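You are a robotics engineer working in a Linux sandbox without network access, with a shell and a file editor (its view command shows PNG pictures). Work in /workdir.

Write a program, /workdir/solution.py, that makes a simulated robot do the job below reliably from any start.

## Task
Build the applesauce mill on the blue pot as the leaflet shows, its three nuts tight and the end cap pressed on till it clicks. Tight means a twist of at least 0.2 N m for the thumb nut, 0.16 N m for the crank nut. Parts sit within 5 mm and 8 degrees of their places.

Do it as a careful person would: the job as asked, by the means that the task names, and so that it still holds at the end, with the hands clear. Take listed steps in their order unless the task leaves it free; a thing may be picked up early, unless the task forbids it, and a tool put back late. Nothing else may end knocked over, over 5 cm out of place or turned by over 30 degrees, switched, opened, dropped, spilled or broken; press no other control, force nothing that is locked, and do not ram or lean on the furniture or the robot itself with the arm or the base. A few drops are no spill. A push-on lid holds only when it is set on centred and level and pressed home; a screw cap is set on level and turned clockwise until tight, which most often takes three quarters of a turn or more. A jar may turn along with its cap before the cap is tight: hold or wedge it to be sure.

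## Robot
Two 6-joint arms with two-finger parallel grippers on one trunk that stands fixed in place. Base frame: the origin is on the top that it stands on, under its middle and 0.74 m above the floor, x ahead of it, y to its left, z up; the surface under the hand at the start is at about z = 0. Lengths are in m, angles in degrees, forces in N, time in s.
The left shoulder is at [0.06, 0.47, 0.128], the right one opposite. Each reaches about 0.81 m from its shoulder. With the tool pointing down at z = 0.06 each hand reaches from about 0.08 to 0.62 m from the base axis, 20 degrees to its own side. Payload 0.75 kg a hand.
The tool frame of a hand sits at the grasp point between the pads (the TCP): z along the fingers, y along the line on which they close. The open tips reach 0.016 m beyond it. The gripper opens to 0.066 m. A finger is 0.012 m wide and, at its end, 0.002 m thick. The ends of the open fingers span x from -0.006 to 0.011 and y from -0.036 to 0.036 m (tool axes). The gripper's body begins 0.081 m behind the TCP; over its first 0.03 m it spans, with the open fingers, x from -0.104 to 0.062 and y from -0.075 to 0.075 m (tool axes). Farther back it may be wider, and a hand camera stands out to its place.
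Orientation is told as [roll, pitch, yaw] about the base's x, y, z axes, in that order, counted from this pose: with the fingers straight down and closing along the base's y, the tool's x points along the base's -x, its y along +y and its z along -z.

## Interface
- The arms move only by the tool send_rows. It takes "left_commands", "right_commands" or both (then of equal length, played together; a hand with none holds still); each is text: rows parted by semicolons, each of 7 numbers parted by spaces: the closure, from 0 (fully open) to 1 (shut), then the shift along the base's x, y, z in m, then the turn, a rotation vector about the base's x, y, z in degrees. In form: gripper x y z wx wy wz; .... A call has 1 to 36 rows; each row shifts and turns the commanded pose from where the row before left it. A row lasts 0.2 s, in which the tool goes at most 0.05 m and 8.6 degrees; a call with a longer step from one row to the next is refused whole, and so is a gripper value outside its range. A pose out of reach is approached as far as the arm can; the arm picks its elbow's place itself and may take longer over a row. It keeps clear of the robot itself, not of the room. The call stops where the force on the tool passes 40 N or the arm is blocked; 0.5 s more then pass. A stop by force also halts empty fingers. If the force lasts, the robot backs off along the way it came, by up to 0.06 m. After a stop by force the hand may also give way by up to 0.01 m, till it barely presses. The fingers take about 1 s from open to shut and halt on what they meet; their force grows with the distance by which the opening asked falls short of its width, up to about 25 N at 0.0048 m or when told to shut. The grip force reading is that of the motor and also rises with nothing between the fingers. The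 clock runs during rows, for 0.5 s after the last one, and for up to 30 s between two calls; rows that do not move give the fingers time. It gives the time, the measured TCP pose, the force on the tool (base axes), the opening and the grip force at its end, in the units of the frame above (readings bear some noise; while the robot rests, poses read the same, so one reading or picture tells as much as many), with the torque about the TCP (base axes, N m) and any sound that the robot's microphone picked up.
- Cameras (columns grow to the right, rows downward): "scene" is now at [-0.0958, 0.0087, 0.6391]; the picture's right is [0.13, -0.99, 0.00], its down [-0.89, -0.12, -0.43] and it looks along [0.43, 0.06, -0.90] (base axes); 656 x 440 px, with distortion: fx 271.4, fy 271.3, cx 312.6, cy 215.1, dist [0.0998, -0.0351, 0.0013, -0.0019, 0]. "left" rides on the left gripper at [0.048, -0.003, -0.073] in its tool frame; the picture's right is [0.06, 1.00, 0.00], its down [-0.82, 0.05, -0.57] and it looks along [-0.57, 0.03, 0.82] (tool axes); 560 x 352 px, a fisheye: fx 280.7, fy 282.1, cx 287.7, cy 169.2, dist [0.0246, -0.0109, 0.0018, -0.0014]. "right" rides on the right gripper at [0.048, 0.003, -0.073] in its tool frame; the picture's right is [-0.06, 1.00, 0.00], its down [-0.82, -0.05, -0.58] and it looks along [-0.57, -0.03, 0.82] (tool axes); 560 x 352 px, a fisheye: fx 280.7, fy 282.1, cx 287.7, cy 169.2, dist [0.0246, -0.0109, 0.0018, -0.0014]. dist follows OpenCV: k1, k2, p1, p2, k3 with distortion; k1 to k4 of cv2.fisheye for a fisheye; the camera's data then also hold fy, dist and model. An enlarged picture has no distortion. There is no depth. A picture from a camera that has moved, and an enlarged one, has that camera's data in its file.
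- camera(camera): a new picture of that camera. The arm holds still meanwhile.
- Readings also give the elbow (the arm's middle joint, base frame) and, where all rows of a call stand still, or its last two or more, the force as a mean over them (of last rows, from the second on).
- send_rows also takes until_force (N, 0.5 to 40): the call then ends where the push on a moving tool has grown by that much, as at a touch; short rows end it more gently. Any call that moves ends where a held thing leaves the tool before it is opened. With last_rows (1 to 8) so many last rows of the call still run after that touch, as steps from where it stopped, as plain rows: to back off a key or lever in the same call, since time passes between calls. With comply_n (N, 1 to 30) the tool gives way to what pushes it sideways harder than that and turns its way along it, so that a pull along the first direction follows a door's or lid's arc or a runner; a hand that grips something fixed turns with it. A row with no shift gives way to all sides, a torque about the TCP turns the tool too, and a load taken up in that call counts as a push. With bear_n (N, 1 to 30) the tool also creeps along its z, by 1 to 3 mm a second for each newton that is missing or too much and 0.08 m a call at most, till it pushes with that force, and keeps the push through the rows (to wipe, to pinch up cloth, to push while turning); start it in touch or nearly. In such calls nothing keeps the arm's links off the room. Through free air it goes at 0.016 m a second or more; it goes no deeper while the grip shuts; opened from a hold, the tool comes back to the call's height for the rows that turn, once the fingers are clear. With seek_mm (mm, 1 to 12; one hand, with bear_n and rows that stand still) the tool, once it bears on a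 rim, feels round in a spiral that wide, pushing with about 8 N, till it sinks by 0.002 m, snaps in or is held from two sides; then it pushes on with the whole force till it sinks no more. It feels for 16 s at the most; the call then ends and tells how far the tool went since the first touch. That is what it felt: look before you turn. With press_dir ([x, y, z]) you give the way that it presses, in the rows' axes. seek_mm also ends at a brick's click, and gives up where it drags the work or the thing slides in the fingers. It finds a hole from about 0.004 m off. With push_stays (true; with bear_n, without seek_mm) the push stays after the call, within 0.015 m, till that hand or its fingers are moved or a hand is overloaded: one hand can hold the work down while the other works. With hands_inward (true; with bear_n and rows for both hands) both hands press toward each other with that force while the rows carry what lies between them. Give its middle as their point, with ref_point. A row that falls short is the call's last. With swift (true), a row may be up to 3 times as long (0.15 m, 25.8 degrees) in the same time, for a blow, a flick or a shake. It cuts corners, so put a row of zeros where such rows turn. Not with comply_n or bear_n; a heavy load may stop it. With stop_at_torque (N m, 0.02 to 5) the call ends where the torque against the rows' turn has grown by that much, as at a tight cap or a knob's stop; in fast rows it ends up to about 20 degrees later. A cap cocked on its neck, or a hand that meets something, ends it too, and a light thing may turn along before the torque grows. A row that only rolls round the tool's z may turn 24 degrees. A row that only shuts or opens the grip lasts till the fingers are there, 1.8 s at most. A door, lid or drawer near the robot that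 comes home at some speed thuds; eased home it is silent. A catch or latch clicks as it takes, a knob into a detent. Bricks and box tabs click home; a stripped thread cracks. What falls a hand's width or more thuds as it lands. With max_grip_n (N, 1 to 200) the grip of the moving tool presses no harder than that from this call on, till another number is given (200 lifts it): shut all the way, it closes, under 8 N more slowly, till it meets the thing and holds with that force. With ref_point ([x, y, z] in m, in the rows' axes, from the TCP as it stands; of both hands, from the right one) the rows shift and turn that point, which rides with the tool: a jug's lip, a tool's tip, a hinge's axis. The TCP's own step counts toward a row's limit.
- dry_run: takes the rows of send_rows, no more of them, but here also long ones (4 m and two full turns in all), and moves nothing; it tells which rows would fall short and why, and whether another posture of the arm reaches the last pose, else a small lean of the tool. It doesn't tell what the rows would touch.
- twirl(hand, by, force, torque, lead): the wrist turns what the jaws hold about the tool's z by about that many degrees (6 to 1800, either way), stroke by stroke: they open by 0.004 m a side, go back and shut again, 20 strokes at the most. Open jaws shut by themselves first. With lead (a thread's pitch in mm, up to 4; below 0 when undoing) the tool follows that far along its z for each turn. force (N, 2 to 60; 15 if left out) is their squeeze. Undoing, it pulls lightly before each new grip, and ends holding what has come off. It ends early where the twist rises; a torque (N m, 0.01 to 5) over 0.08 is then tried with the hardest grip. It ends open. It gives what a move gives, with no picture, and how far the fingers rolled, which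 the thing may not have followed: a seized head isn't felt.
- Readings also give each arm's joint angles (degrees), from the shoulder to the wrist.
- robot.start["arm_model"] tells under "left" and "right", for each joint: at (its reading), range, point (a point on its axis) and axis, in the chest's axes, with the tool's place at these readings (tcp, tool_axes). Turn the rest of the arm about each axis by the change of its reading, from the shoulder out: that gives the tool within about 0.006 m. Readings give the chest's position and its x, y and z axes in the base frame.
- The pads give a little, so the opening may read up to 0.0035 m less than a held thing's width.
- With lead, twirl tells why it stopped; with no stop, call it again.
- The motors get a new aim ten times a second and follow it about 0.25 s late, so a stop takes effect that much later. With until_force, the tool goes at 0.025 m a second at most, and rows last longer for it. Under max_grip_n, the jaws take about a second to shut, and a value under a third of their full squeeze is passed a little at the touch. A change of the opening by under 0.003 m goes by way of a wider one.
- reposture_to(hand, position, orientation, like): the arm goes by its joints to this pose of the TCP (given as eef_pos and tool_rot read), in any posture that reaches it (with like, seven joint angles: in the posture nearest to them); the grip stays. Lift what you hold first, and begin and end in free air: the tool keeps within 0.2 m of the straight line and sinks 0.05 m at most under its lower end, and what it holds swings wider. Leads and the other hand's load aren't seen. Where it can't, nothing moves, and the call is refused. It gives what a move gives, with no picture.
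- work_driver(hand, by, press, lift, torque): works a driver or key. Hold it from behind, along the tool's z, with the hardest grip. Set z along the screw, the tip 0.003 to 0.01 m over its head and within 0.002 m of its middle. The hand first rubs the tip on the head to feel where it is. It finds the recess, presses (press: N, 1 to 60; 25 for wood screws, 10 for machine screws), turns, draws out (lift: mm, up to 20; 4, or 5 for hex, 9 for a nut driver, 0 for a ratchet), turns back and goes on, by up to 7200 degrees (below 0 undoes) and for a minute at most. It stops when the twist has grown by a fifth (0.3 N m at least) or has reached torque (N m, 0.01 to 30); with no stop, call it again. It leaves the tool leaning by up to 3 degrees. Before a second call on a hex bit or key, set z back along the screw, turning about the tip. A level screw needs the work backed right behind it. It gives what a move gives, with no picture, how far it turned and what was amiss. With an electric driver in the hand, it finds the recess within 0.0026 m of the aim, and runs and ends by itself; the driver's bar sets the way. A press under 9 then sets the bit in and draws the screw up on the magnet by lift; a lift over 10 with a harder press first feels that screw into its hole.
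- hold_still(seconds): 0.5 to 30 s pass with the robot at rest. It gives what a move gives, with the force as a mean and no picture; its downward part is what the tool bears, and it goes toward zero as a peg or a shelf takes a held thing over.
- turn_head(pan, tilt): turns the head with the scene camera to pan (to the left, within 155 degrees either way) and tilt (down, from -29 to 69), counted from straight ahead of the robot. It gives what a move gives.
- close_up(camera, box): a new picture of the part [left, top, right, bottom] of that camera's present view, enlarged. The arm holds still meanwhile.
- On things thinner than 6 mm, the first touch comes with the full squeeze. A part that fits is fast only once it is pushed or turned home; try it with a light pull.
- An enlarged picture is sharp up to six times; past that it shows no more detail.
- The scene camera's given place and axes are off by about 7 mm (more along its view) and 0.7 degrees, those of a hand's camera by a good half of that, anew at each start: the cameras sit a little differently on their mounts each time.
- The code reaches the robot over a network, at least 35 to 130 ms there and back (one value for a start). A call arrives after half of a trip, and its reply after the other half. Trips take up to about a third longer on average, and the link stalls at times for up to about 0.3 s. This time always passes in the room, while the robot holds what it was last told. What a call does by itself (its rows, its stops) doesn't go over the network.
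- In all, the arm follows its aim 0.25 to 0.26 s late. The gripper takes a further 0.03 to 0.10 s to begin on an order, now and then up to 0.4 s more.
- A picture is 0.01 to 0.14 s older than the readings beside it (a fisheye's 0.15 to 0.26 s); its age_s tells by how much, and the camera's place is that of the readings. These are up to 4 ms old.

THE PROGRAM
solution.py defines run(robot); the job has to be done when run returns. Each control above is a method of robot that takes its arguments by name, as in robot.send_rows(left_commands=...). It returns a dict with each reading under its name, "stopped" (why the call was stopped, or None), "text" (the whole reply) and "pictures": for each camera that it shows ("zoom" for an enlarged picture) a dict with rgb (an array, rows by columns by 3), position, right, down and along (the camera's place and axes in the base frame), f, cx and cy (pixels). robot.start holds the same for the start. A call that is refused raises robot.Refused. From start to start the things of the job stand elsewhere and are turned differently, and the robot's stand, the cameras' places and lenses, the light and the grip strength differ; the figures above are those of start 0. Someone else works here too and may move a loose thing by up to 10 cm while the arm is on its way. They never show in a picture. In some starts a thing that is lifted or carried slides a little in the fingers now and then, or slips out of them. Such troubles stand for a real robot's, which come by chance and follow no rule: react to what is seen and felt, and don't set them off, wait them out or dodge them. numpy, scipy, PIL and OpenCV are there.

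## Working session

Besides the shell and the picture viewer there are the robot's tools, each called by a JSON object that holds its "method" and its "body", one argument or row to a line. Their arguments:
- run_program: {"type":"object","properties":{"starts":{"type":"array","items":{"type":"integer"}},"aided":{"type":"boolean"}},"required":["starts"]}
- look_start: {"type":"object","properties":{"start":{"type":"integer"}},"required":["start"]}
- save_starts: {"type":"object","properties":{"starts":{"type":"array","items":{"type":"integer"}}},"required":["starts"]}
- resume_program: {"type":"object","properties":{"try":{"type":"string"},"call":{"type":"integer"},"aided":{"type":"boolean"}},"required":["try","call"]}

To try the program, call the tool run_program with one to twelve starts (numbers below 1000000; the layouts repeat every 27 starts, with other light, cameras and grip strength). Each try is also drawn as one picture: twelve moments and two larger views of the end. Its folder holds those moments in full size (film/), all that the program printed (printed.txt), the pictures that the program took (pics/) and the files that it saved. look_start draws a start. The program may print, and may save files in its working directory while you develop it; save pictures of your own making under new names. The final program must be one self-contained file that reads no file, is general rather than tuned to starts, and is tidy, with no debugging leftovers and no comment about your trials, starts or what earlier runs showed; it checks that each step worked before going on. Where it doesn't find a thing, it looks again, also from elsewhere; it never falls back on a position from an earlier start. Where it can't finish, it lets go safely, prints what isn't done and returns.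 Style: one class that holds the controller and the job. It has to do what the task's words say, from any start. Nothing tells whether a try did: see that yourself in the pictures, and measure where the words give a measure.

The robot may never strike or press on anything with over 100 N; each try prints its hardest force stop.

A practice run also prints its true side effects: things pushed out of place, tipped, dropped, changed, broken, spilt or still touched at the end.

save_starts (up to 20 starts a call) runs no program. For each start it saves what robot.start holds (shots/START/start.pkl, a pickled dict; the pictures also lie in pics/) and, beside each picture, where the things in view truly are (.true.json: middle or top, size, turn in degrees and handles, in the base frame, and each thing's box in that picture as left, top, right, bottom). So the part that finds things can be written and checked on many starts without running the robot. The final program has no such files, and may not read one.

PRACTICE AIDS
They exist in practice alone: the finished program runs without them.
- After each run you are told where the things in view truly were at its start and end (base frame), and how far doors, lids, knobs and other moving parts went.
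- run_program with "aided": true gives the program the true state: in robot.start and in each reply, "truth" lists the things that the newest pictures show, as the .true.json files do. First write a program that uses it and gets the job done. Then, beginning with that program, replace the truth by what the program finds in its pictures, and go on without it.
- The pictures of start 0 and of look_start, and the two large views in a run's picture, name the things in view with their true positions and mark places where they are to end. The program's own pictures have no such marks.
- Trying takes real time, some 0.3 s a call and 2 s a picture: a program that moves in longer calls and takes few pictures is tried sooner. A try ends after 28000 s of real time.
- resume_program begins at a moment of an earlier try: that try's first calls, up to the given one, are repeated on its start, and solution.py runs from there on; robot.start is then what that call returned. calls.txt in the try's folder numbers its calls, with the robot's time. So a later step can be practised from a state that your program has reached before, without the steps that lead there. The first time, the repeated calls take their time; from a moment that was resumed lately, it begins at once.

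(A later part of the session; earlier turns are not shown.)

```bash
cd /workdir; cat src/20_vision.py src/30_motion.py
```

```text
    # ---- Models as a camera sees them ----

    def shape(self, name):
        if name in self.HANDS:
            return [*finger(1, self.opening[name]), *finger(-1, self.opening[name]), *self.GRIPPER]
        return self.SHAPES[name]

    def things(self):
        return [name for name in self.SHAPES if name in self.local]

    @staticmethod
    def outline(shape, eye, gap):
        """Points on the creases and silhouettes, their tangents, and the same points just off the surface."""
        pieces = []

        def line(a, b, lift):
            count = int(norm(b - a) / gap + 0.7)
            points = a + (np.arange(count)[:, None] + 0.5) / max(count, 1) * (b - a)
            pieces.append((points, np.tile(unit(b - a), (count, 1)), points + lift))

        for kind, corners, extra in shape:
            if kind == 'wire':
                along = np.r_[0, np.cumsum(norm(np.diff(corners, axis=0), axis=1))]
                at = np.arange(gap / 2, along[-1], gap)
                points = np.array([np.interp(at, along, column) for column in corners.T]).T
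                tangents = unit(np.diff(corners, axis=0))[np.searchsorted(along, at) - 1]
                if extra is None:
                    pieces.append((points, tangents, points))
                else:
                    x, radius, depth = extra
                    lower = points - (0, 0, depth)
                    mouth = lower + (eye - lower) * depth / max(eye[2], depth)
                    seen = norm(mouth[:, :2] - (x, 0), axis=1) < radius
                    pieces.append((lower[seen], tangents[seen], mouth[seen]))
            elif kind == 'lathe':
                centre = extra
                sides = np.roll(corners, -1, 0) - corners
                outward = unit(sides)[:, ::-1] * (1, -1)
                view = eye - centre
                for i, (r, z) in enumerate(corners):
                    if r > 0 and outward[i] @ outward[i - 1] < 0.92:
                        a = np.linspace(0, 2 * np.pi, int(np.clip(2 * np.pi * r / gap, 8, 240)), endpoint=False)
                        radial = np.c_[np.cos(a), np.sin(a), 0 * a]
                        points, lift = centre + r * radial + (0, 0, z), 0.15 * MM * unit(outward[i] + outward[i - 1])
                        lifted = points + lift[0] * radial + (0, 0, lift[1])
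                        pieces.append((points, np.cross((0, 0, 1), radial), lifted))
                    if outward[i, 0] > 0.3:
                        facing = (r + outward[i, 1] / outward[i, 0] * (z - view[2])) / (norm(view[:2]) + 1e-9)
                        if abs(facing) < 0.95:
                            for a in np.arctan2(view[1], view[0]) + np.arccos(facing) * np.array([1, -1]):
                                plane = np.array([(np.cos(a), np.sin(a), 0), (0, 0, 1)])
                                start = centre + corners[i] @ plane
                                line(start, start + sides[i] @ plane, 0.15 * MM * outward[i] @ plane)
        return [np.vstack(column) for column in zip(*pieces)]

    @staticmethod
    def hidden(shape, points, eye, margin=-0.15 * MM):
        """Which points the shape hides from the eye."""
        result, ray = np.zeros(len(points), bool), eye - points
        with np.errstate(all='ignore'):
            for kind, corners, extra in shape:
                if kind in ('hull', 'screen'):
                    slope = ray @ extra[:, :3].T
                    t = (margin - points @ extra[:, :3].T - extra[:, 3]) / slope
                    result |= np.where(slope < 0, t, 0).max(1, initial=0) < np.where(slope >= 0, t, 1).min(1, initial=1)
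                elif kind == 'lathe':
                    p, (r, z), (dr, dz) = points - extra, corners.T, (np.roll(corners, -1, 0) - corners).T
                    dz = np.where(abs(dz) < 1e-6, 1e-6, dz)
                    u, v = r + (p[:, 2:] - z) * dr / dz, ray[:, 2:] * dr / dz
                    a = (ray * ray)[:, :2].sum(1, keepdims=True) - v * v
                    b = (ray * p)[:, :2].sum(1, keepdims=True) - u * v
                    root = np.sqrt(b * b - a * ((p * p)[:, :2].sum(1, keepdims=True) - u * u))
                    for t in ((root - b) / a, -(root + b) / a):
                        share = (p[:, 2:] + t * ray[:, 2:] - z) / dz
                        result |= ((t > 0) & (t < 1) & (share >= 0) & (share <= 1)).any(1)
        return result

    def in_sight(self, points, camera, but=(), eye=None):
        """Which points of the base frame no known thing and no hand hides from the camera, or from another eye."""
        result, eye = np.ones(len(points), bool), self.where(camera)[:3, 3] if eye is None else eye
        for name in (*self.HANDS, *self.things()):
            if name not in but:
                shape = self.shape(name)[:6] if camera == name + ' camera' else self.shape(name)
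                margin, back = 0.7 * MM if name in self.HANDS else -0.15 * MM, inv(self.where(name))
                result[result] = ~self.hidden(shape, moved(back, points[result]), moved(back, eye), margin)
        return result

    # ---- Pictures ----

    @staticmethod
    def given_pose(picture):
        result = pose(at=picture['position'])
        axes = np.array([picture['right'], picture['down'], picture['along']]).T
        result[:3, :3] = Rotation.from_matrix(axes).as_matrix()
        return result

    @staticmethod
    def project(picture, points):
        """The pixels of points in the camera's frame."""
        flat = points[:, :2] / np.maximum(points[:, 2:], 0.01)
        r2 = (flat * flat).sum(1, keepdims=True) + 1e-18
        if picture.get('model') == 'fisheye':
            angle = np.arctan(np.sqrt(r2))
            flat = flat * angle / np.sqrt(r2) * np.polyval([*picture['dist'][::-1], 1], angle ** 2)
        elif picture.get('model') == 'radial':
            flat = flat * np.polyval([*picture['dist'][1::-1], 1], np.minimum(r2, 2))
        return flat * (picture['f'], picture.get('fy', picture['f'])) + (picture['cx'], picture['cy'])

    @staticmethod
    def inside(picture, pixels):
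        return ((pixels > 3) & (pixels < np.array(picture['rgb'].shape[1::-1]) - 4)).all(-1)

    def take(self, camera, points=None):
        """A new picture, enlarged to the given points of the base frame; None if they are out of view."""
        lens, word = self.lens[camera], camera.split()[0]
        if points is None:
            picture = self.robot.camera(camera=word)['pictures'][word]
        else:
            size = np.array(lens['rgb'].shape[1::-1])
            pixels = self.project(lens, moved(inv(self.where(camera)), points))
            low, high = np.clip(pixels.min(0), 0, size), np.clip(pixels.max(0), 0, size)
            if (high - low).min() < 2:
                return None
            half = np.maximum((high - low) / 2, 32)
            middle = np.clip((low + high) / 2, half, size - half)
            frame = [int(round(v)) for v in (*(middle - half), *(middle + half))]
            picture = self.robot.close_up(camera=word, box=frame)['pictures']['zoom']
        if word in self.HANDS:
            self.track(word, self.given_pose(picture) @ inv(self.given_mount[word]))
        return dict(picture, camera=camera, smooth=cv2.GaussianBlur(picture['rgb'].astype(np.float32), (0, 0), 0.8))

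    @staticmethod
    def edge_field(smooth):
        """The strength of thinned edges, from 0 to 1, and the cosine and sine of twice their normal's angle."""
        level = cv2.blur(smooth, (5, 5)) + 25
        gx, gy = (cv2.Sobel(smooth, -1, i, 1 - i, scale=1 / 8) / level for i in (1, 0))
        cos, sin = (cv2.GaussianBlur(g.mean(2), (0, 0), 0.7) for g in (gx * gx - gy * gy, 2 * gx * gy))
        power = np.hypot(cos, sin) + 1e-12
        strength = power / (power + 0.015 ** 2) * (power / cv2.dilate(power, np.ones((3, 3)))) ** 2
        return strength, cos / power, sin / power

    def edge_maps(self, picture, slack):
        """For each of 12 directions, how well an edge within some pixels of slack supports an outline point."""
        if 'edges' not in picture:
            strength, cos, sin = self.edge_field(picture['smooth'])
            picture['edges'] = [(strength * np.clip(cos * np.cos(a) + sin * np.sin(a), 0, 1) ** 3).astype(np.float32)
                                for a in np.arange(12) * np.pi / 6]
        if slack not in picture:
            disc = cv2.getStructuringElement(cv2.MORPH_ELLIPSE, (2 * slack + 1,) * 2)
            maps = np.array([cv2.GaussianBlur(cv2.dilate(e, disc), (0, 0), 0.6 * slack + 0.6)
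                             for e in picture['edges']])
            picture[slack] = maps - 0.5 * maps.mean(0)
        return picture[slack]

    def nearest_edges(self, picture, pixels, normals, reach):
        """For each outline point, the distance along its normal to the likeliest edge, and that edge's strength."""
        at, along = np.arange(-reach - 1, reach + 1.1, 0.5), normals[:, ::-1] * (1, -1)
        lines = [((pixels + o * along)[:, None] + at[:, None] * normals[:, None]).astype(np.float32)
                 for o in (-2, 0, 2)]
        colours = [cv2.remap(picture['smooth'], line, None, cv2.INTER_CUBIC, borderMode=cv2.BORDER_REPLICATE)
                   for line in lines]
        colour = np.mean(colours, 0)
        slope = colour[:, 2:] - colour[:, :-2]
        steep = norm(slope, axis=2)
        before, here, after = steep[:, :-2], steep[:, 1:-1], steep[:, 2:]
        askew = norm(np.diff(colours, axis=0), axis=3).mean(0)[:, 2:-2] / (here + 1e-6)
        contrast = norm(slope / (colour[:, 1:-1] + 25), axis=2)[:, 1:-1]
        peak = (here >= before) & (here > after) & (contrast > 0.01)
        offset = (at[2:-2] + 0.25 * (before - after) / np.minimum(before - 2 * here + after, -1e-9)) * peak
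        strength = contrast ** 2 / (contrast ** 2 + 0.035 ** 2) * peak / (1 + askew ** 4)
        best = np.arange(len(pixels)), (strength * contrast ** 0.3 * np.exp(-2 * (at[2:-2] / reach) ** 2)).argmax(1)
        return offset[best], strength[best] * self.inside(picture, pixels)

    def traced(self, picture, T, points, tangents):
        """An outline's pixels, their normals, the bins of those, and how the pixels move with the pose."""
        pixels = self.project(picture, moved(T, points))
        normals = unit(self.project(picture, moved(T, points + 1e-4 * tangents)) - pixels)[:, ::-1] * (1, -1)
        motion = [(self.project(picture, moved(T @ twist(e), points)) - pixels) / 1e-6 for e in 1e-6 * np.eye(6)]
        return pixels, normals, np.round(bearing(normals.T) / 15).astype(int) % 12, np.stack(motion, 2)

    def visible_outline(self, picture, name, T, border=0):
        camera, eye = picture['camera'], inv(T)[:3, 3]
        points, tangents, lifted = self.outline(self.shape(name), eye, 4 * norm(eye) / picture['f'])
        pixels = self.project(picture, moved(T, points))
        keep = ((pixels > 3 - border) & (pixels < np.array(picture['rgb'].shape[1::-1]) - 4 + border)).all(1)
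        if name not in self.HANDS:
            keep[keep] = ~self.hidden(self.shape(name), lifted[keep], eye)
        keep[keep] = self.in_sight(moved(self.where(camera) @ T, lifted[keep]), camera, but=[name])
        return points[keep], tangents[keep]

    def coarse_fit(self, picture, outline, T, covariance):
        """Slides the outline over the picture, then lets a shrinking cloud of poses find the best one."""
        points, tangents = (column[::len(column) // 300 + 1] for column in outline)
        pixels, normals, bins, motion = self.traced(picture, T, points, tangents)
        height, width = picture['rgb'].shape[:2]
        slide, prior = motion.mean(0), inv(covariance)
        range_2d = slide @ covariance @ slide.T + 2 * np.eye(2)
        gain = covariance @ slide.T @ inv(range_2d)
        across = np.einsum('ij,ijk->ik', normals, motion)
        warp = np.sqrt(abs(np.einsum('ij,jk,ik->i', across, covariance - gain @ slide @ covariance, across).mean()))
        reach, slack = int(min(3.5 * np.sqrt(range_2d.max()), 220)), 1 if warp < 3 else 3
        maps, side = self.edge_maps(picture, slack), 2 * reach + 1
        score = np.zeros((side, side), np.float32)
        for (x, y), direction in zip(np.round(pixels).astype(int) - reach, bins):
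            x0, y0, x1, y1 = max(x, 0), max(y, 0), min(x + side, width), min(y + side, height)
            if x0 < x1 and y0 < y1:
                score[y0 - y:y1 - y, x0 - x:x1 - x] += maps[direction, y0:y1, x0:x1]
        slides = np.stack(np.meshgrid(*[np.arange(side) - reach] * 2), 2).reshape(-1, 2)
        best = gain @ slides[np.argmax(score.ravel() / len(bins) - 0.004 * (slides @ inv(range_2d) * slides).sum(1))]
        cloud = inv(prior + slide.T @ slide / (1 + warp) ** 2)
        for slack in [slack] * 4 + [1] * 3 + [0] * 4:
            steps = self.random.standard_normal((300, 6)) @ np.linalg.cholesky(cloud + 1e-13 * np.eye(6)).T
            pixels, _, bins, _ = self.traced(picture, T @ twist(best), points, tangents)
            x, y = np.round(pixels[:, :, None] + motion @ steps.T).astype(int).transpose(1, 2, 0)
            score = self.edge_maps(picture, slack)[bins, y.clip(0, height - 1), x.clip(0, width - 1)].mean(1)
            elite = steps[np.argsort(0.002 * ((best + steps) @ prior * (best + steps)).sum(1) - score)[:30]]
            best, cloud = best + elite.mean(0), 0.3 * cloud + 0.7 * elite.T @ elite / 30
        return best

    def fit(self, picture, name, T, covariance):
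        """Fits a model that is expected at pose T in the camera's frame; None if too little of it is in view."""
        outline = self.visible_outline(picture, name, T, border=20)
        if len(outline[0]) < 16:
            return None
        step = self.coarse_fit(picture, outline, T, covariance)
        outline = self.visible_outline(picture, name, T @ twist(step))
        if len(outline[0]) < 16:
            return None
        variance = 0.3 ** 2 + (0.12 * MM * picture['f'] / norm(moved(T, outline[0]), axis=1)) ** 2
        for reach in (3, 3, 2, 2, 2):
            pixels, normals, _, motion = self.traced(picture, T @ twist(step), *outline)
            offset, strength = self.nearest_edges(picture, pixels, normals, reach)
            across = np.einsum('ij,ijk->ik', normals, motion)
            weight = strength / (1 + (2 * offset / reach) ** 2) ** 2 * min(1, 30 / len(offset)) / variance
            information = across.T @ (weight[:, None] * across)
            pull = across.T @ (weight * offset) + information @ step
            step = np.linalg.solve(information + inv(covariance), pull)
        support = strength * (abs(offset) < 1.3)
        return dict(pose=T @ twist(step), information=information, pull=pull, quality=support.mean(), pixels=pixels,
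                    support=support, surprise=np.sqrt(step @ inv(covariance) @ step))

    def measure(self, picture, name, roomy=False, least=0.42):
        """Fits a known thing and, if it is there, learns from that. Tells whether it is; None if it is hidden."""
        def merit(fit):
            share = fit['support'].sum() / max(len(fit['support']), len(found['support']))
            return share - 0.02 * max(0, fit['surprise'] ** 2 - 4) * bool(self.parent[name])

        camera = picture['camera']
        expected, doubt = self.where(name, camera), self.doubt(name, camera)
        found = self.fit(picture, name, expected, doubt)
        if found is None:
            return None
        if roomy and (found['quality'] < 0.85 or found['surprise'] > 4):
            leeway = self.leeway(name)
            tries = [self.fit(picture, name, expected, doubt + leeway) for _ in range(2)]
            shifted = max(filter(None, tries), key=merit, default=None)
            handicap = np.interp(found['surprise'], (3.5, 4, 5.5, 6), (0.1, 0, -0.04, -1))
            if shifted and shifted['quality'] > 0.5 and merit(shifted) > found['quality'] + handicap:
                self.loosen(name, leeway * max(1, shifted['surprise'] / 2) ** (0 if self.parent[name] else 4))
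                found = shifted
        plain = found['quality'] > 0.8 and len(found['support']) > 100
        least -= 0.1 if name == 'spring' else 0.02 * self.setbacks * (roomy and name in self.mill())
        there = bool(found['quality'] > least and found['surprise'] < (10 if plain else 6))
        if there and (roomy or found['surprise'] < np.interp(found['quality'], (0.55, 0.8, 0.81), (2.5, 6, 10))):
            self.learn(name, camera, found['information'], found['pull'])
        return there

    def leeway(self, name):
        """How far a thing may have moved unnoticed, in the fingers or where it stands."""
        if self.parent[name] in self.HANDS:
            pivot = adjoint(inv(self.local[name]) @ shift(*self.PAD))
            return pivot @ spread((4, 0.3, 4), (2, 8, 2)) @ pivot.T
        turn = 8 if name not in self.PARTS or self.PARTS[name].period or self.toppled(name) else 0
        return spread((2, 2, 3), (2, 2, turn)) if self.parent[name] else self.level(name, (6, 6, 0), (0, 0, turn))

    def toppled(self, name):
        return lean(self.where(name)) > 30

    def middle(self, name):
        """The place on the table under a thing's middle."""
        return shift(*moved(self.where(name), self.skins[name].mean(0))[:2])

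    def level(self, name, mm, degrees):
        """The covariance of a thing's pose from standard deviations in the base's axes."""
        axes = adjoint(inv(self.where(name)) @ self.middle(name))
        return axes @ spread(mm, degrees) @ axes.T

    def around(self, name, radius=0.012):
        """Points round a thing, with a margin."""
        points = moved(self.where(name), self.skins[name][::7])
        return (points + radius * np.vstack([np.eye(3), -np.eye(3)])[:, None]).reshape(-1, 3)

    def refind(self, picture, name, frame, changes, leeway, poor=0.54):
        """If a thing fits poorly, tries these changes of a frame that carries it, and keeps a clearly better one."""
        camera, before, covariance = picture['camera'], self.local[frame], self.cov.copy()

        def evidence(change, level=0.55):
            self.local[frame] = before @ change
            found = self.fit(picture, name, self.where(name, camera), self.doubt(name, camera))
            return (found['support'] - level).sum() if found and len(found['support']) > 55 else 0

        if evidence(np.eye(4), poor) < 0:
            self.loosen(frame, leeway)
            scores = [evidence(change) for change in changes]
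            if max(scores) > max(evidence(np.eye(4)), 0) * 1.3 + 10:
                self.local[frame] = before @ changes[np.argmax(scores)]
                return
        self.local[frame], self.cov = before, covariance

    def regain(self, camera, name):
        """Looks for a part that has slid or swung a long way in the fingers. Tells whether it is still there."""
        picture, pads = self.take(camera, self.around(name, 0.02)), inv(self.local[name]) @ shift(*self.PAD)
        slips = [shift(z=-drop * MM) @ pads @ pose((0, swing, 0)) @ inv(pads)
                 for drop, swing in itertools.product(range(0, 36, 7), range(-60, 61, 15))]
        self.refind(picture, name, name, slips, self.leeway(name) + spread(0, (0, 0, 15 * (name == 'spindle'))))
        return self.measure(picture, name, roomy=True)

    def look(self, camera, name, margin=0.012, landmarks=()):
        """Takes a picture of a thing and measures the landmarks and the thing in it. Tells which of them are there."""
        picture = self.take(camera, self.around(name, margin))
        names, there = [n for n in landmarks if n != name] + [name], {}
        for n in names:
            if picture and n in ('bar', 'crank') and n in self.mill():
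                turns = [spin(a - self.PARTS[n].period / 2) for a in range(0, self.PARTS[n].period, 9)]
                self.refind(picture, n, self.parent[n], turns, spread((2, 2, 0), (0, 0, 4)))
            elif picture and n in ('bar', 'crank') and n == name:
                slides = [shift(x) for x in np.arange(-0.1, 0.101, 0.01)]
                self.refind(picture, n, n, slides, spread((5, 2, 0), (0, 0, 2)), poor=0.75)
            roomy = n == name or (n == 'crank' and name in ('grip', 'cap'))
            there[n] = picture and self.measure(picture, n, roomy)
        if there[name] is False and camera == f'{self.parent[name]} camera':
            there[name] = self.regain(camera, name)
        if there[name] is False and camera != 'scene camera':
            # In a wider view, ribs and coils that the model lacks matter less.
            picture = self.take(camera, self.around(name, margin + 0.05))
            there[name] = bool(self.measure(picture, name, roomy=True, least=0.52))
        return there

    # ---- Motion ----

    @staticmethod
    def reading(reply, hand):
        turn = Rotation.from_euler('xyz', reply[hand + '_tool_rot'], degrees=True).as_rotvec(degrees=True)
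        return pose(turn, reply[hand + '_eef_pos']) @ pose((0, 180, 0))

    def note(self, reply):
        for hand in self.HANDS:
            self.track(hand, self.reading(reply, hand))
            self.opening[hand], self.joints[hand] = reply[hand + '_opening'], reply[hand + '_joint angles']
        heard = str(reply.get('heard'))
        self.clicked = (self.clicked or 'snap' in heard or 'click' in heard) and 'pop' not in heard
        return reply

    def reset_aim(self, hand):
        """Gives the arm its aim outright, so that it is known exactly; rows only ever change it."""
        tool = self.links(hand, self.aim[hand])[3]
        turn = Rotation.from_matrix((tool @ self.DOWN)[:3, :3]).as_euler('xyz', degrees=True)
        self.note(self.robot.reposture_to(hand=hand, position=tool[:3, 3].tolist(), orientation=turn.tolist(),
                                          like=self.joints[hand]))

    def slack(self, posture):
        """How far each joint's aim has to lead against gravity, and how much farther till friction lets it follow."""
        reach = np.sin(np.radians(np.cumsum(posture[[1, 2, 4]]))) @ (self.UPPER_ARM, self.FOREARM, self.WRIST / 3)
        return (np.array([0, 0.28 - 3.4 * reach, -0.4, 0, 0, 0]),
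                np.array([0.16, 0.25 + 1.6 * reach, 0.4, 0.12, 0.15, 0.1]))

    def lead(self, hand):
        """How far each joint's aim is ahead of the joint; beyond the joint's play, this tells of a contact."""
        posture = self.posture(hand, self.read[hand])
        return self.aim[hand] - self.droop[hand] - self.slack(posture)[0] - posture

    def relax(self, hand):
        self.send(hand, [self.aim[hand] - self.lead(hand)], rest=1)

    @staticmethod
    def row(closure, step):
        return ' '.join(f'{v:.5f}' for v in (closure, *step))

    def send(self, hand, aims, rest=2):
        """Leads the arm's aim through these postures, in rows of a permitted length."""
        steps = []
        for a, b in zip([self.aim[hand], *aims], aims):
            for count in itertools.count(1):
                tools = [self.links(hand, posture)[3] for posture in np.linspace(a, b, count + 1)]
                pieces = [step_between(*pair) for pair in zip(tools, tools[1:])]
                if all(norm(piece[:3]) < 0.045 and norm(piece[3:]) < 8.4 for piece in pieces):
                    break
            steps += pieces
            self.aim[hand] = b
        return self.play(hand, steps + [np.zeros(6)] * rest)

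    def roll(self, hand, angle, pace):
        """Turns the last joint alone, clockwise as seen from the wrist. Gives the torque against that."""
        count, axis = int(abs(angle) / pace) + 1, self.links(hand, self.aim[hand])[3][:3, 2]
        self.aim[hand] = self.aim[hand] + (0, 0, 0, 0, 0, angle)
        reply = self.play(hand, [np.r_[0, 0, 0, axis * angle / count]] * count)
        return -self.read[hand][:3, 2] @ reply[hand + '_ft_torque']

    def play(self, hand, steps):
        rows = [self.row(self.closure[hand], step) for step in steps]
        for first in range(0, len(rows), 36):
            reply = self.note(self.robot.send_rows(**{hand + '_commands': ';'.join(rows[first:first + 36])}))
            if reply['stopped']:
                if 'force' in reply['stopped'] or 'blocked' in reply['stopped']:
                    self.bumps.append(self.where(hand))
                raise Mishap(f"the {hand} arm was stopped: {reply['stopped']}")
        return reply

    def follow(self, hand, tools, free=True, rest=2):
        """Takes the hand through these true poses, leading each joint by its play. Free moves teach the droop."""
        last, lead, aims = self.posture(hand, self.read[hand]), self.lead(hand), []
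        for tool in tools:
            posture = np.minimum(self.posture(hand, self.as_read(hand, tool)), self.JOINT_STOPS)
            sag, play = self.slack(posture)
            lead = np.clip(lead + 4 * (posture - last), -play, play)
            aims.append(posture + self.droop[hand] + sag + lead)
            last = posture
        reply = self.send(hand, aims, rest)
        lead, play = self.lead(hand), self.slack(last)[1]
        if abs(lead).max() > 9:
            raise Mishap(f'the {hand} arm falls short of its goal')
        if free:
            self.droop[hand] += lead - np.clip(lead, -play, play)
        return reply
```

```bash
cd /workdir; cat src/40_plan.py src/50_search.py
```

```text
    # ---- Planning ----

    @staticmethod
    def skin(shape, gap):
        """Points all over a shape's surface."""
        points = []
        for kind, corners, centre in shape:
            if kind == 'lathe':
                for a, b in zip(corners, np.roll(corners, -1, 0)):
                    for r, z in np.linspace(a, b, int(norm(b - a) / gap) + 2):
                        angles = np.linspace(0, 2 * np.pi, int(2 * np.pi * r / gap) + 6)
                        points.append(centre + np.c_[r * np.cos(angles), r * np.sin(angles), z + 0 * angles])
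            elif kind == 'hull':
                for triangle in corners[ConvexHull(corners).simplices]:
                    count = int(norm(np.ptp(triangle, axis=0)) / gap) + 1
                    i, j = np.tril_indices(count + 1)
                    points.append(np.c_[count - i, i - j, j] @ triangle / count)
        points = np.vstack(points)
        return points[np.unique(np.round(points / gap * 1.5), axis=0, return_index=True)[1]]

    def cells(self, points):
        return tuple(np.clip(np.round((points[:, :2] - self.MAP_CORNER) / self.CELL), 0, np.subtract(self.MAP, 1))
                     .astype(int).T)

    def held(self, hand):
        return [name for name in self.things() if hand in self.chain(name)]

    def load(self, hand):
        """Points on what a hand holds, in its frame."""
        return np.vstack([np.zeros((0, 3)), *[moved(self.where(n, hand), self.skins[n][::5]) for n in self.held(hand)]])

    def relief(self, but=(), hands=()):
        """Height maps of what stands on the table: as it is, and swollen by ever wider margins."""
        heights, but = np.full(self.MAP, -1, np.float32), (*but, *self.held('left'), *self.held('right'))
        points = np.vstack([moved(self.where(name), self.skins[name]) for name in self.things() if name not in but]
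                           + [moved(self.where(hand), self.skin(self.shape(hand), 0.005)) for hand in hands])
        np.maximum.at(heights, self.cells(points), points[:, 2].astype(np.float32))
        return np.array([cv2.dilate(heights, cv2.getStructuringElement(cv2.MORPH_ELLIPSE, (2 * n + 1,) * 2))
                         + 0.7 * n * self.CELL for n in (0, 1, 2, 4, 7)])

    def crowding(self, hand, posture, opening, relief, load=None):
        """A cost for how near the arm comes to anything; infinite where it would touch."""
        _, elbow, wrist, tool = self.links(hand, posture)
        finger = self.finger + (0, opening / 2, 0)
        forearm = np.linspace(elbow[:3, 3], wrist[:3, 3], 25) - (0, 0, 0.04)
        bulk = np.vstack([moved(tool, self.body), forearm])
        points = np.vstack([bulk, *[moved(tool, p) for p in (finger, finger * (1, -1, 1), load) if p is not None]])
        cells = self.cells(points)
        near = (relief[:, cells[0], cells[1]] > points[:, 2]).sum(1)
        if near[0] or bulk[:, 2].min() < 0.008:
            return np.inf
        return (near ** 0.3 @ (0, 6, 3, 1, 0.3) + 300 * max(0, (self.unknown[cells] - points[:, 2]).max())
                + (max(0, points[:, 0].max() + 0.045 - self.wall) / 0.006) ** 2)

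    def strain(self, hand, tool, opening, rise, relief, load=None):
        """A cost for working at a pose and rising from it; infinite where that can't be done."""
        postures = np.array([self.posture(hand, shift(z=z) @ tool) for z in (0, rise)])
        room = self.joint_room(postures - np.degrees(self.errors[hand + ' arm'][:6])).min(0)
        if room.min() < 0:
            return np.inf
        bumps = sum(np.exp(-norm(step_between(bump, tool) / np.repeat((0.15, 45), 3)) ** 2) for bump in self.bumps)
        return (np.exp(-room / 6).sum() * 6 + abs(postures[0, [3, 5]]) @ (0.03, 0.02) + 25 * bumps
                + self.crowding(hand, postures[0], opening, relief, load))

    def tool_at(self, point, azimuth, tilt=0.0, side=0.0):
        """The tool with its pads at a point; its camera looks toward the azimuth, and its fingers tilt that way."""
        return pose((0, 0, azimuth), point) @ pose((side, 0, 0)) @ pose((0, -tilt, 0)) @ self.DOWN @ shift(*-self.PAD)

    def grasps(self, name, tilts):
        """The ways to hold a part: each with a cost and the tool's pose in the part's frame."""
        for tilt, (rank, z) in itertools.product(tilts, enumerate(self.PARTS[name].pads)):
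            cost = (tilt / 15) ** 2 + 2 * rank
            z = MM * max(z, 5 + 0.03 * abs(tilt))
            if name == 'collar':
                for a, way in itertools.product(range(0, 360, 15), (90, -90)):
                    yield cost, spin(a) @ self.tool_at((0.068, 0, z), way, tilt)
            elif name == 'bowl':
                for a, half, way in itertools.product(range(30, 151, 15), (0, 180), (1, -1)):
                    yield cost, spin(a + half) @ self.tool_at((0.0665, 0, z), 90 * way, tilt, 21 * way)
            elif name in ('bar', 'crank'):
                spots = (0, -15, 15) if name == 'bar' else (26, 34)
                for (order, x), a in itertools.product(enumerate(spots), (0, 180)):
                    yield cost + 4 * bool(order), self.tool_at((x * MM, 0, z), a, tilt)
                for a in range(0, 360, 30) if name == 'crank' else ():
                    yield cost + 30, self.tool_at((0.06, 0, 0.028), a, tilt)
            else:
                for a in range(0, 360, 15):
                    grasp = self.tool_at((0, 0, z), a, tilt)
                    yield cost, grasp @ shift(self.PAD[0]) if 'nut' in name and not tilt else grasp

    def gap(self, name):
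        """The opening with which the fingers go over a part."""
        return (self.PARTS[name].width + (24 if name == 'bowl' else 14)) * MM

    def options(self, hand, name, places, rise, tilts, relief):
        """For each grasp, the cost of the best of these places for the part, and that place."""
        known, result = {}, []
        for cost, grasp in self.grasps(name, tilts):
            strains = []
            for place in places:
                if place[2, 2] < 0.87 and abs(place[2, :3] @ grasp[:3, 1]) > 0.13:
                    strains.append(np.inf)
                    continue
                key = ((place @ grasp).round(4) + 0).tobytes()
                if key not in known:
                    known[key] = self.strain(hand, place @ grasp, self.gap(name), rise, relief)
                strains.append(known[key])
            cost += min(strains) + self.random.uniform(0, 3 * self.setbacks)
            result.append((cost, grasp, places[np.argmin(strains)]))
        return result

    def best_move(self, hand, name, starts, ends, rise, tilts):
        """The cheapest way for a hand to take a part from one place to another: cost, hand, grasp and the end."""
        relief = self.relief(but=[name])
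        picks = self.options(hand, name, starts, 0.03, tilts, relief)
        puts = self.options(hand, name, ends, rise, tilts, relief) if min(p[0] for p in picks) < np.inf else picks
        for (cost, grasp, start), (more, _, end) in sorted(zip(picks, puts), key=lambda pair: pair[0][0] + pair[1][0]):
            if cost + more == np.inf or self.clears_base(hand, start @ grasp):
                return cost + more, hand, grasp, end
        return np.inf, hand, None, None

    def clears_base(self, hand, tool):
        """Whether the robot lets the hand go to this pose, if that is close to the arm's own base."""
        outward = (tool[:3, 3] - self.shoulder[hand])[:2]
        if norm(outward) > 0.2:
            return True
        read = self.as_read(hand, tool)
        above = self.posture(hand, shift(*0.08 * unit(outward), 0.08) @ read)
        tools = [self.links(hand, posture)[3] for posture in np.linspace(self.aim[hand], above, 8)]
        tools += [shift(*-0.003 * unit(outward)) @ self.raised(hand, read, read[2, 3] + z) for z in (0.03, 0.015, 0)]
        rows = [self.row(1 - 0.045 / self.WIDEST, step_between(*pair)) for pair in zip(tools, tools[1:])]
        return 'fall short' not in self.robot.dry_run(**{hand + '_commands': ';'.join(rows)})['text']

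    def raised(self, hand, tool, height=0.0, inward=0.0):
        """The tool at that height at least, and drawn toward the shoulder by that much.

        It comes nearer still where the reach demands that, and draws away from the arm's own base as it rises.
        """
        rise, outward = max(0, height - tool[2, 3]), (tool[:3, 3] - self.shoulder[hand])[:2]
        result = shift(*unit(outward) * np.clip(0.142 - norm(outward), 0, rise), rise) @ tool
        wrist = result[:3, 3] - self.WRIST * tool[:3, 2] - self.shoulder[hand]
        excess = norm(wrist[:2]) - np.sqrt(max(0.596 ** 2 - wrist[2] ** 2, 0.01))
        return shift(*-unit(wrist[:2]) * max(excess, inward)) @ result

    def route(self, hand, goal):
        """A way up, across and down to a pose, no higher or longer than it takes to clear everything well."""
        relief, start, load = self.relief(hands=[self.other(hand)]), self.where(hand), self.load(hand)

        def crowding(tool):
            posture = self.posture(hand, tool)
            overreach = np.maximum(-self.joint_room(posture) - 1, 0).sum()
            return self.crowding(hand, posture, self.opening[hand], relief, load) + 5 * overreach

        level = [(z, z, 0, 0, 0.5) for z in np.arange(0.14, 0.35, 0.02)]
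        arched = self.random.uniform((0.08, 0.08, 0.14, 0, 0.2), (0.3, 0.3, 0.38, 0.15, 0.8), (150, 5))
        least, best = np.inf, None
        for tried, (first, last, top, inward, share) in enumerate([*level, *arched]):
            a = self.posture(hand, self.raised(hand, start, first))
            c = self.posture(hand, self.raised(hand, goal, last))
            b = self.posture(hand, self.raised(hand, self.links(hand, a + share * (c - a))[3], top, inward))
            across = [self.links(hand, posture)[3] for posture in (a, *self.sweep(a, b), *self.sweep(b, c))]
            halfway = self.raised(hand, start, (start[2, 3] + first) / 2)
            up = self.line(start, halfway, 0.03) + self.line(halfway, across[0], 0.03)
            down = self.line(across[-1], goal, 0.025)
            length, worst = 0.3 * len(up + across + down), 0
            for tool in self.random.permutation(across):
                worst = max(worst, crowding(tool))
                if length + worst >= least:
                    break
            if length + worst < least and all(crowding(tool) < np.inf for tool in up + down[:-1]):
                least, best, clear = length + worst, up + across[1:] + down, worst < 3
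            if best is not None and clear and tried >= len(level) - 1:
                break
        if best is None:
            raise Mishap(f'the {hand} hand finds no free way')
        return best

    @staticmethod
    def sweep(a, b):
        return list(np.linspace(a, b, int(abs((b - a) / (4.5, 5, 6, 8, 8, 8)).max()) + 2)[1:])

    @staticmethod
    def line(a, b, length):
        """Poses along the straight way from a to b, in steps of that length at most."""
        step = step_between(a, b)
        count = int(np.ceil(max(norm(step[:3]) / length, norm(step[3:]) / 6) - 0.01))
        return [stepped(a, step * (i + 1) / count) for i in range(count)]

    # ---- Finding things on the table ----

    def miscolour(self, picture, name, T, careful=True):
        """A penalty for how unlike its own colour a thing would look at pose T in the camera's frame."""
        camera, points = picture['camera'], moved(T, self.skins[name][::len(self.skins[name]) // 200 + 1])
        if careful:
            points = points[self.in_sight(moved(self.where(camera), points), camera, but=[name])]
        pixels = self.project(picture, points)
        x, y = pixels[self.inside(picture, pixels)].astype(int).T
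        if len(x) < 10:
            return 1
        if 'level' not in picture:
            picture['level'] = np.log(np.median(picture['rgb'][::8, ::8], (0, 1)) + 8).mean()
        red, green, blue = np.log(np.median(picture['rgb'][y, x], 0) + 8)
        usual, leeway = next(colour for names, colour in self.COLOURS.items() if name in names)
        tint = np.array([(red + green + blue) / 3 - picture['level'], red - green, blue - green])
        return 0.04 * max(0, norm((tint - usual) / leeway) ** 2 - 1)

    def table_view(self, picture, offset=(0, 0, 0)):
        """The homography from a place on the table to the pixel of the point that lies at an offset from it."""
        lens = np.array([(picture['f'], 0, picture['cx']), (0, picture['f'], picture['cy']), (0, 0, 1)])
        return lens @ (inv(self.where(picture['camera'])) @ shift(*offset))[:3, [0, 1, 3]]

    def scan(self, picture, name):
        """Tries the model at all places on the table that an enlarged picture shows; gives the best, with scores."""
        camera, maps = self.where(picture['camera']), self.edge_maps(picture, 2)
        size = maps.shape[2] // 3, maps.shape[1] // 3
        onto_table = inv(self.table_view(picture)) @ np.diag([3, 3, 1])

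        def place(x, y):
            point = onto_table @ (x, y, 1)
            return shift(*point[:2] / point[2])

        scores, stances = [], self.stances(name)
        for stance in stances:
            T = inv(camera) @ place(size[0] / 2, size[1] / 2) @ stance
            eye = inv(T)[:3, 3]
            points, tangents, lifted = self.outline(self.SHAPES[name], eye, np.ptp(self.skins[name], axis=0).max() / 14)
            seen = np.flatnonzero(~self.hidden(self.SHAPES[name], lifted, eye))
            seen = seen[::len(seen) // 70 + 1]
            bins = self.traced(picture, T, points[seen], tangents[seen])[2]
            scores.append(sum(cv2.warpPerspective(maps[b], self.table_view(picture, point) @ onto_table, size,
                                                  borderValue=0.1, flags=cv2.INTER_NEAREST | cv2.WARP_INVERSE_MAP)
                              for b, point in zip(bins, moved(stance, points[seen]))) / len(seen))
        best, which = np.max(scores, 0), np.argmax(scores, 0)
        peaks = np.argwhere((best == cv2.dilate(best, np.ones((7, 7)))) & (best > 0.15))
        peaks = sorted(peaks, key=lambda peak: -best[tuple(peak)])[:40]
        poses = [(best[y, x], place(x, y) @ stances[which[y, x]]) for y, x in peaks]
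        return [(score - self.miscolour(picture, name, inv(camera) @ T, False), T) for score, T in poses]

    def resting(self, name, angle):
        """A thing on the table, with its middle over the origin and its top leaning toward x by an angle."""
        T = pose((0, abs(angle), 0)) @ spin(90 * np.sign(angle) * (name == 'crank'))
        points = moved(T, self.skins[name])
        return shift(*-points.mean(0)[:2], -points[:, 2].min()) @ T if name in self.TOPPLED else T

    def stances(self, name):
        """The poses in which a thing may rest over the origin. One that has gone astray may have fallen over."""
        turns = {'pot': range(0, 180, 12), 'bowl': range(0, 180, 9), 'paddle': range(0, 180, 12),
                 'bar': range(0, 180, 5), 'crank': range(0, 360, 10), 'holder': range(0, 90, 10), 'spindle': ()}
        ways = [(turn, 0) for turn in turns.get(name, [0])]
        if name in self.origin:
            step = {'spindle': 6, 'crank': 10}.get(name, 20)
            ways += itertools.product(range(0, 360, step), self.TOPPLED.get(name, ()))
        return [spin(turn) @ self.resting(name, angle) for turn, angle in ways]

    def vacant(self, name, T):
        """Whether a thing could rest at this pose, on the table and clear of all else. The spindle may lean on it."""
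        points, (height, share) = moved(T, self.skins[name][::5]), (0.008, 0.05) if name == 'spindle' else (0.03, 0.15)
        low = [moved(self.where(other), self.skins[other]) for other in self.things() if other != name]
        low = np.vstack([np.zeros((1, 3)), *[p[p[:, 2] < height] for p in low]])
        on_table = (np.clip(points[:, :2], *self.TABLE) == points[:, :2]).all(1).mean() > 0.1
        return on_table and (KDTree(low).query(points, distance_upper_bound=0.004)[0] < 1).mean() < share

    def forget(self, name):
        for other in [other for other in self.things() if name in self.chain(other)]:
            del self.local[other]

    def best_turn(self, picture, name, T):
        """The turn about its own axis with which a thing at pose T in the camera's frame matches the picture best."""
        def score(turn):
            pixels, _, bins, _ = self.traced(picture, T @ turn, *self.visible_outline(picture, name, T @ turn))
            x, y = np.round(pixels).astype(int).T
            return (self.edge_maps(picture, 2)[bins, y, x] - 0.2).sum()

        return max((spin(a) for a in range(0, 180, 3)), key=score)

    def claim(self, camera, name, guess):
        """Looks closely at a guess. If the thing is there, it is known from now on."""
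        def attempt(T):
            turn = {'leaflet': 1.5, 'other leaflet': 1.5}.get(name, 7 if len(self.stances(name)) > 1 else 0)
            self.local[name] = T
            leeway = self.level(name, (4, 4, 0.2), (0.3, 0.3, turn)) + spread(1, 3) * self.toppled(name)
            self.add_frame(name, None, T, leeway)
            return self.fit(picture, name, self.where(name, camera), self.doubt(name, camera))

        def merit(T):
            fit = attempt(T)
            return fit['quality'] - 0.05 * self.toppled(name) if fit else 0

        self.add_frame(name, None, guess, spread(0, 0))
        picture = self.take(camera, self.around(name, 0.025))
        found = picture and attempt(guess)
        if found and name in ('pot', 'bowl', 'paddle'):
            found = attempt(guess @ self.best_turn(picture, name, found['pose']))
        elif found and name in ('crank', 'spindle'):
            about_turn = pose((0, 0, 180), (0.06, 0, 0)) if name == 'crank' else pose((180, 0, 0), (0, 0, 0.109))
            slides = [shift(*guess[:2, 0 if name == 'crank' else 2] * d) for d in (0, -0.012, 0.012)]
            found = attempt(max([slide @ T for T in (guess, guess @ about_turn) for slide in slides], key=merit))
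        elif found and name in self.origin and name in self.TOPPLED:
            found = attempt(max([self.middle(name) @ stance for stance in self.stances(name)], key=merit))
        if not (found and found['quality'] - self.miscolour(picture, name, found['pose']) > 0.5
                and self.vacant(name, self.where(camera) @ found['pose'])):
            self.forget(name)
            return False
        self.loosen(name, self.level(name, (30, 30, 0), 0) + spread(3, 1) * ('leaflet' in name))
        self.learn(name, camera, found['information'], found['pull'])
        if name == 'spindle':
            # It may lean on something, so its distance from the camera stays in doubt.
            ray = np.r_[0.02 * unit(self.where(camera, name)[:3, 3]), 0, 0, 0]
            self.loosen(name, np.outer(ray, ray) + self.level(name, 2, 5))
        elif name == 'holder' and 'spindle' not in self.local:
            self.expect_spindle()
        return True

    def expect_spindle(self):
        self.add_frame('spindle', 'holder', shift(z=0.005), spread((0.4, 0.4, 0.2), (0.7, 0.7, 5)))

    def search(self, pictures, names):
        """Finds those of the things that are not known yet and that the pictures show."""
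        camera, least = pictures[0]['camera'], 0.2 - 0.05 * self.setbacks
        for name in [name for name in names if name not in self.local]:
            guesses = [guess for picture in pictures for guess in self.scan(picture, name) if guess[0] > least]
            tried = []
            for _, T in sorted(guesses, key=lambda g: (sum(norm(g[1][:2, 3] - p) < 0.015 for p in self.misses), -g[0])):
                if len(tried) == 3 + self.setbacks:
                    break
                points = moved(T, self.skins[name][::len(self.skins[name]) // 60 + 1])
                if (all(norm(points.mean(0) - middle) > 0.012 for middle in tried)
                        and self.in_sight(points, camera).mean() > 0.25 and self.vacant(name, T)):
                    tried.append(points.mean(0))
                    if self.claim(camera, name, T):
                        break

    def table_tiles(self):
        corners = itertools.product(((-0.02, 0.33), (0.27, 0.75)), ((0.17, 0.62), (-0.19, 0.24), (-0.56, -0.12)))
        return [self.take('scene camera', list(itertools.product(x, y, [0]))) for x, y in corners]

    def chart_clutter(self, tiles):
        """Sharp edges on the table that no known thing explains are other people's things, of unknown height."""
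        cell = np.array([(0, self.CELL, self.MAP_CORNER[0]), (self.CELL, 0, self.MAP_CORNER[1]), (0, 0, 1)])
        edges = np.zeros(self.MAP, np.float32)
        for tile in tiles:
            tint = np.log(tile['smooth'] + 25)
            steps = norm(cv2.morphologyEx(tint, cv2.MORPH_GRADIENT, np.ones((4, 4))), axis=2)
            steps = cv2.warpPerspective(cv2.dilate(steps, np.ones((3, 3))), self.table_view(tile) @ cell,
                                        self.MAP[::-1], flags=cv2.WARP_INVERSE_MAP)
            edges = np.maximum(edges, steps)
        places = np.indices(self.MAP).reshape(2, -1).T * self.CELL + self.MAP_CORNER
        clutter = (edges > 0.3).ravel()
        for offset in 0.011 * np.array([(0, 0), (1, 1), (1, -1), (-1, 1), (-1, -1), (1, 0), (-1, 0), (0, 1), (0, -1)]):
            clutter[clutter] = self.in_sight(np.pad(places[clutter] + offset, ((0, 0), (0, 1))), 'scene camera')
        clutter = cv2.morphologyEx(clutter.reshape(self.MAP).astype(np.float32), cv2.MORPH_CLOSE, np.ones((9, 9)))
        self.unknown = 0.065 * cv2.dilate(cv2.medianBlur(clutter, 5), np.ones((5, 5)))
        # Behind the hindmost thing there may be a wall, and the robot keeps its arms well off its mast.
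        self.wall = max(moved(self.where(name), self.skins[name])[:, 0].max() for name in self.things())
        self.unknown[(norm(places - (-0.02, 0), axis=1) < 0.07).reshape(self.MAP)] = 0.3

    def viewpoint(self, places, hope):
        """The hand and the pose from which most of the hopeful places can be seen, and which of them those are."""
        relief, views = self.relief(), []
        for place in self.random.choice(places, 150, p=hope / hope.sum()):
            hand, tilt = self.HANDS[self.random.integers(2)], self.random.uniform(-10, 25)
            tool = self.tool_at(place, bearing(place - self.shoulder[hand]) + self.random.uniform(-100, 100), tilt)
            tool = tool @ shift(0.03, 0, -self.random.uniform(0.15, 0.28))
            strain = self.strain(hand, tool, self.WIDEST, 0, relief)
            if strain < 12:
                camera = tool @ self.local[hand + ' camera']
                x, y, z = moved(inv(camera), places).T
                seen = (abs(x) < 0.7 * z) & (-0.6 * z < y) & (y < -0.05 * z)
                seen[seen] = self.in_sight(places[seen], None, self.HANDS, camera[:3, 3])
                views.append((hope @ seen / (1 + strain / 30), hand, tool, seen))
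        if not views:
            raise Mishap('no hand can look at the table')
        return max(views, key=lambda view: view[0])[1:]

    def hunt(self, names, looks):
        """Looks for missing things with the hands' cameras, first in hidden places and where they were last."""
        (x0, y0), (x1, y1) = self.TABLE
        places = np.mgrid[x0 + 0.03:x1 - 0.02:0.015, y0 + 0.05:y1 - 0.02:0.015, 0.003:0.004].reshape(3, -1).T
        places = places[self.relief()[1][self.cells(places)] < 0]
        hope = np.where(self.in_sight(places, 'scene camera'), 0.03, 1)
        for name in set(names) & set(self.origin):
            hope[norm((places - self.origin[name][:3, 3])[:, :2], axis=1) < 0.13] *= 40
        for _ in range(looks):
            if all(name in self.local for name in names):
                break
            hand, tool, seen = self.viewpoint(places, hope)
            hope[seen] *= 0.02
            self.use(hand)
            self.open_to(hand, self.WIDEST)
            self.travel(hand, tool)
            camera = self.where(hand + ' camera')
            self.search([self.take(hand + ' camera', moved(camera, [(x - 0.36, -0.65, 1), (x + 0.36, 0.1, 1)]))
                         for x in (-0.5, 0, 0.5)], names)

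    def lose(self, name):
        """Notes that a thing is not where it was believed to be."""
        name = 'holder' if self.parent[name] == 'holder' and name not in self.origin else name
        self.origin[name] = self.where(name)
        self.misses.append(self.origin[name][:2, 3])
        self.forget(name)

    def review(self):
        """Looks whether the things on the table still stand where they were, and finds those that were moved."""
        tiles, camera = self.table_tiles(), 'scene camera'
        loose = [name for name in self.SOUGHT[2:] if name in self.local and not self.parent[name]]
        for name in [name for name in loose if name != 'pot' or self.mill() == ['pot']]:
            fits = [self.fit(tile, name, self.where(name, camera), self.doubt(name, camera)) for tile in tiles]
            if max((fit['quality'] for fit in fits if fit), default=1) < 0.45:
                before = dict(self.local), self.cov.copy()
                self.forget(name)
                self.search(tiles, [name])
                if name not in self.local:
                    self.local, self.cov = before

    def locate(self, name):
        """Finds a missing thing: near where it was last, anywhere on the table, or at last from close by."""
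        self.park_both()
        if name == 'spindle':
            if 'holder' not in self.local:
                return self.locate('holder')
            self.expect_spindle()
            if self.look('scene camera', name, 0.03)[name]:
                return
            self.forget(name)
        if name in self.origin:
            corners = np.array(list(itertools.product((-0.13, 0.13), (-0.13, 0.13), [0])))
            picture = self.take('scene camera', corners + self.origin[name][:3, 3] * (1, 1, 0))
            if picture:
                self.search([picture], [name])
        if name not in self.local:
            self.search(self.table_tiles(), [name])
        self.hunt([name], 12)
        if name not in self.local:
            raise Mishap(f'the {name} is nowhere to be seen')

    def survey(self):
        """Gets the arms out of the way and finds all that is on the table."""
        for hand in self.HANDS:
            self.reset_aim(hand)
            self.learn_mount(hand)
            self.park(hand)
        self.note(self.robot.turn_head(pan=0, tilt=57))
        self.add_frame('scene camera', None, self.given_pose(self.take('scene camera')), spread((6, 6, 10), 0.7))
        self.search([self.take('scene camera', [(0.7, 2, 0.6), (0, -2, 0)])], self.SOUGHT[:2])
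        tiles = self.table_tiles()
        self.search(tiles, self.SOUGHT[2:])
        self.chart_clutter(tiles)
        if not all(name in self.local for name in self.SOUGHT[2:]):
            self.hunt(self.SOUGHT[2:], 8)
            self.chart_clutter(tiles)
```

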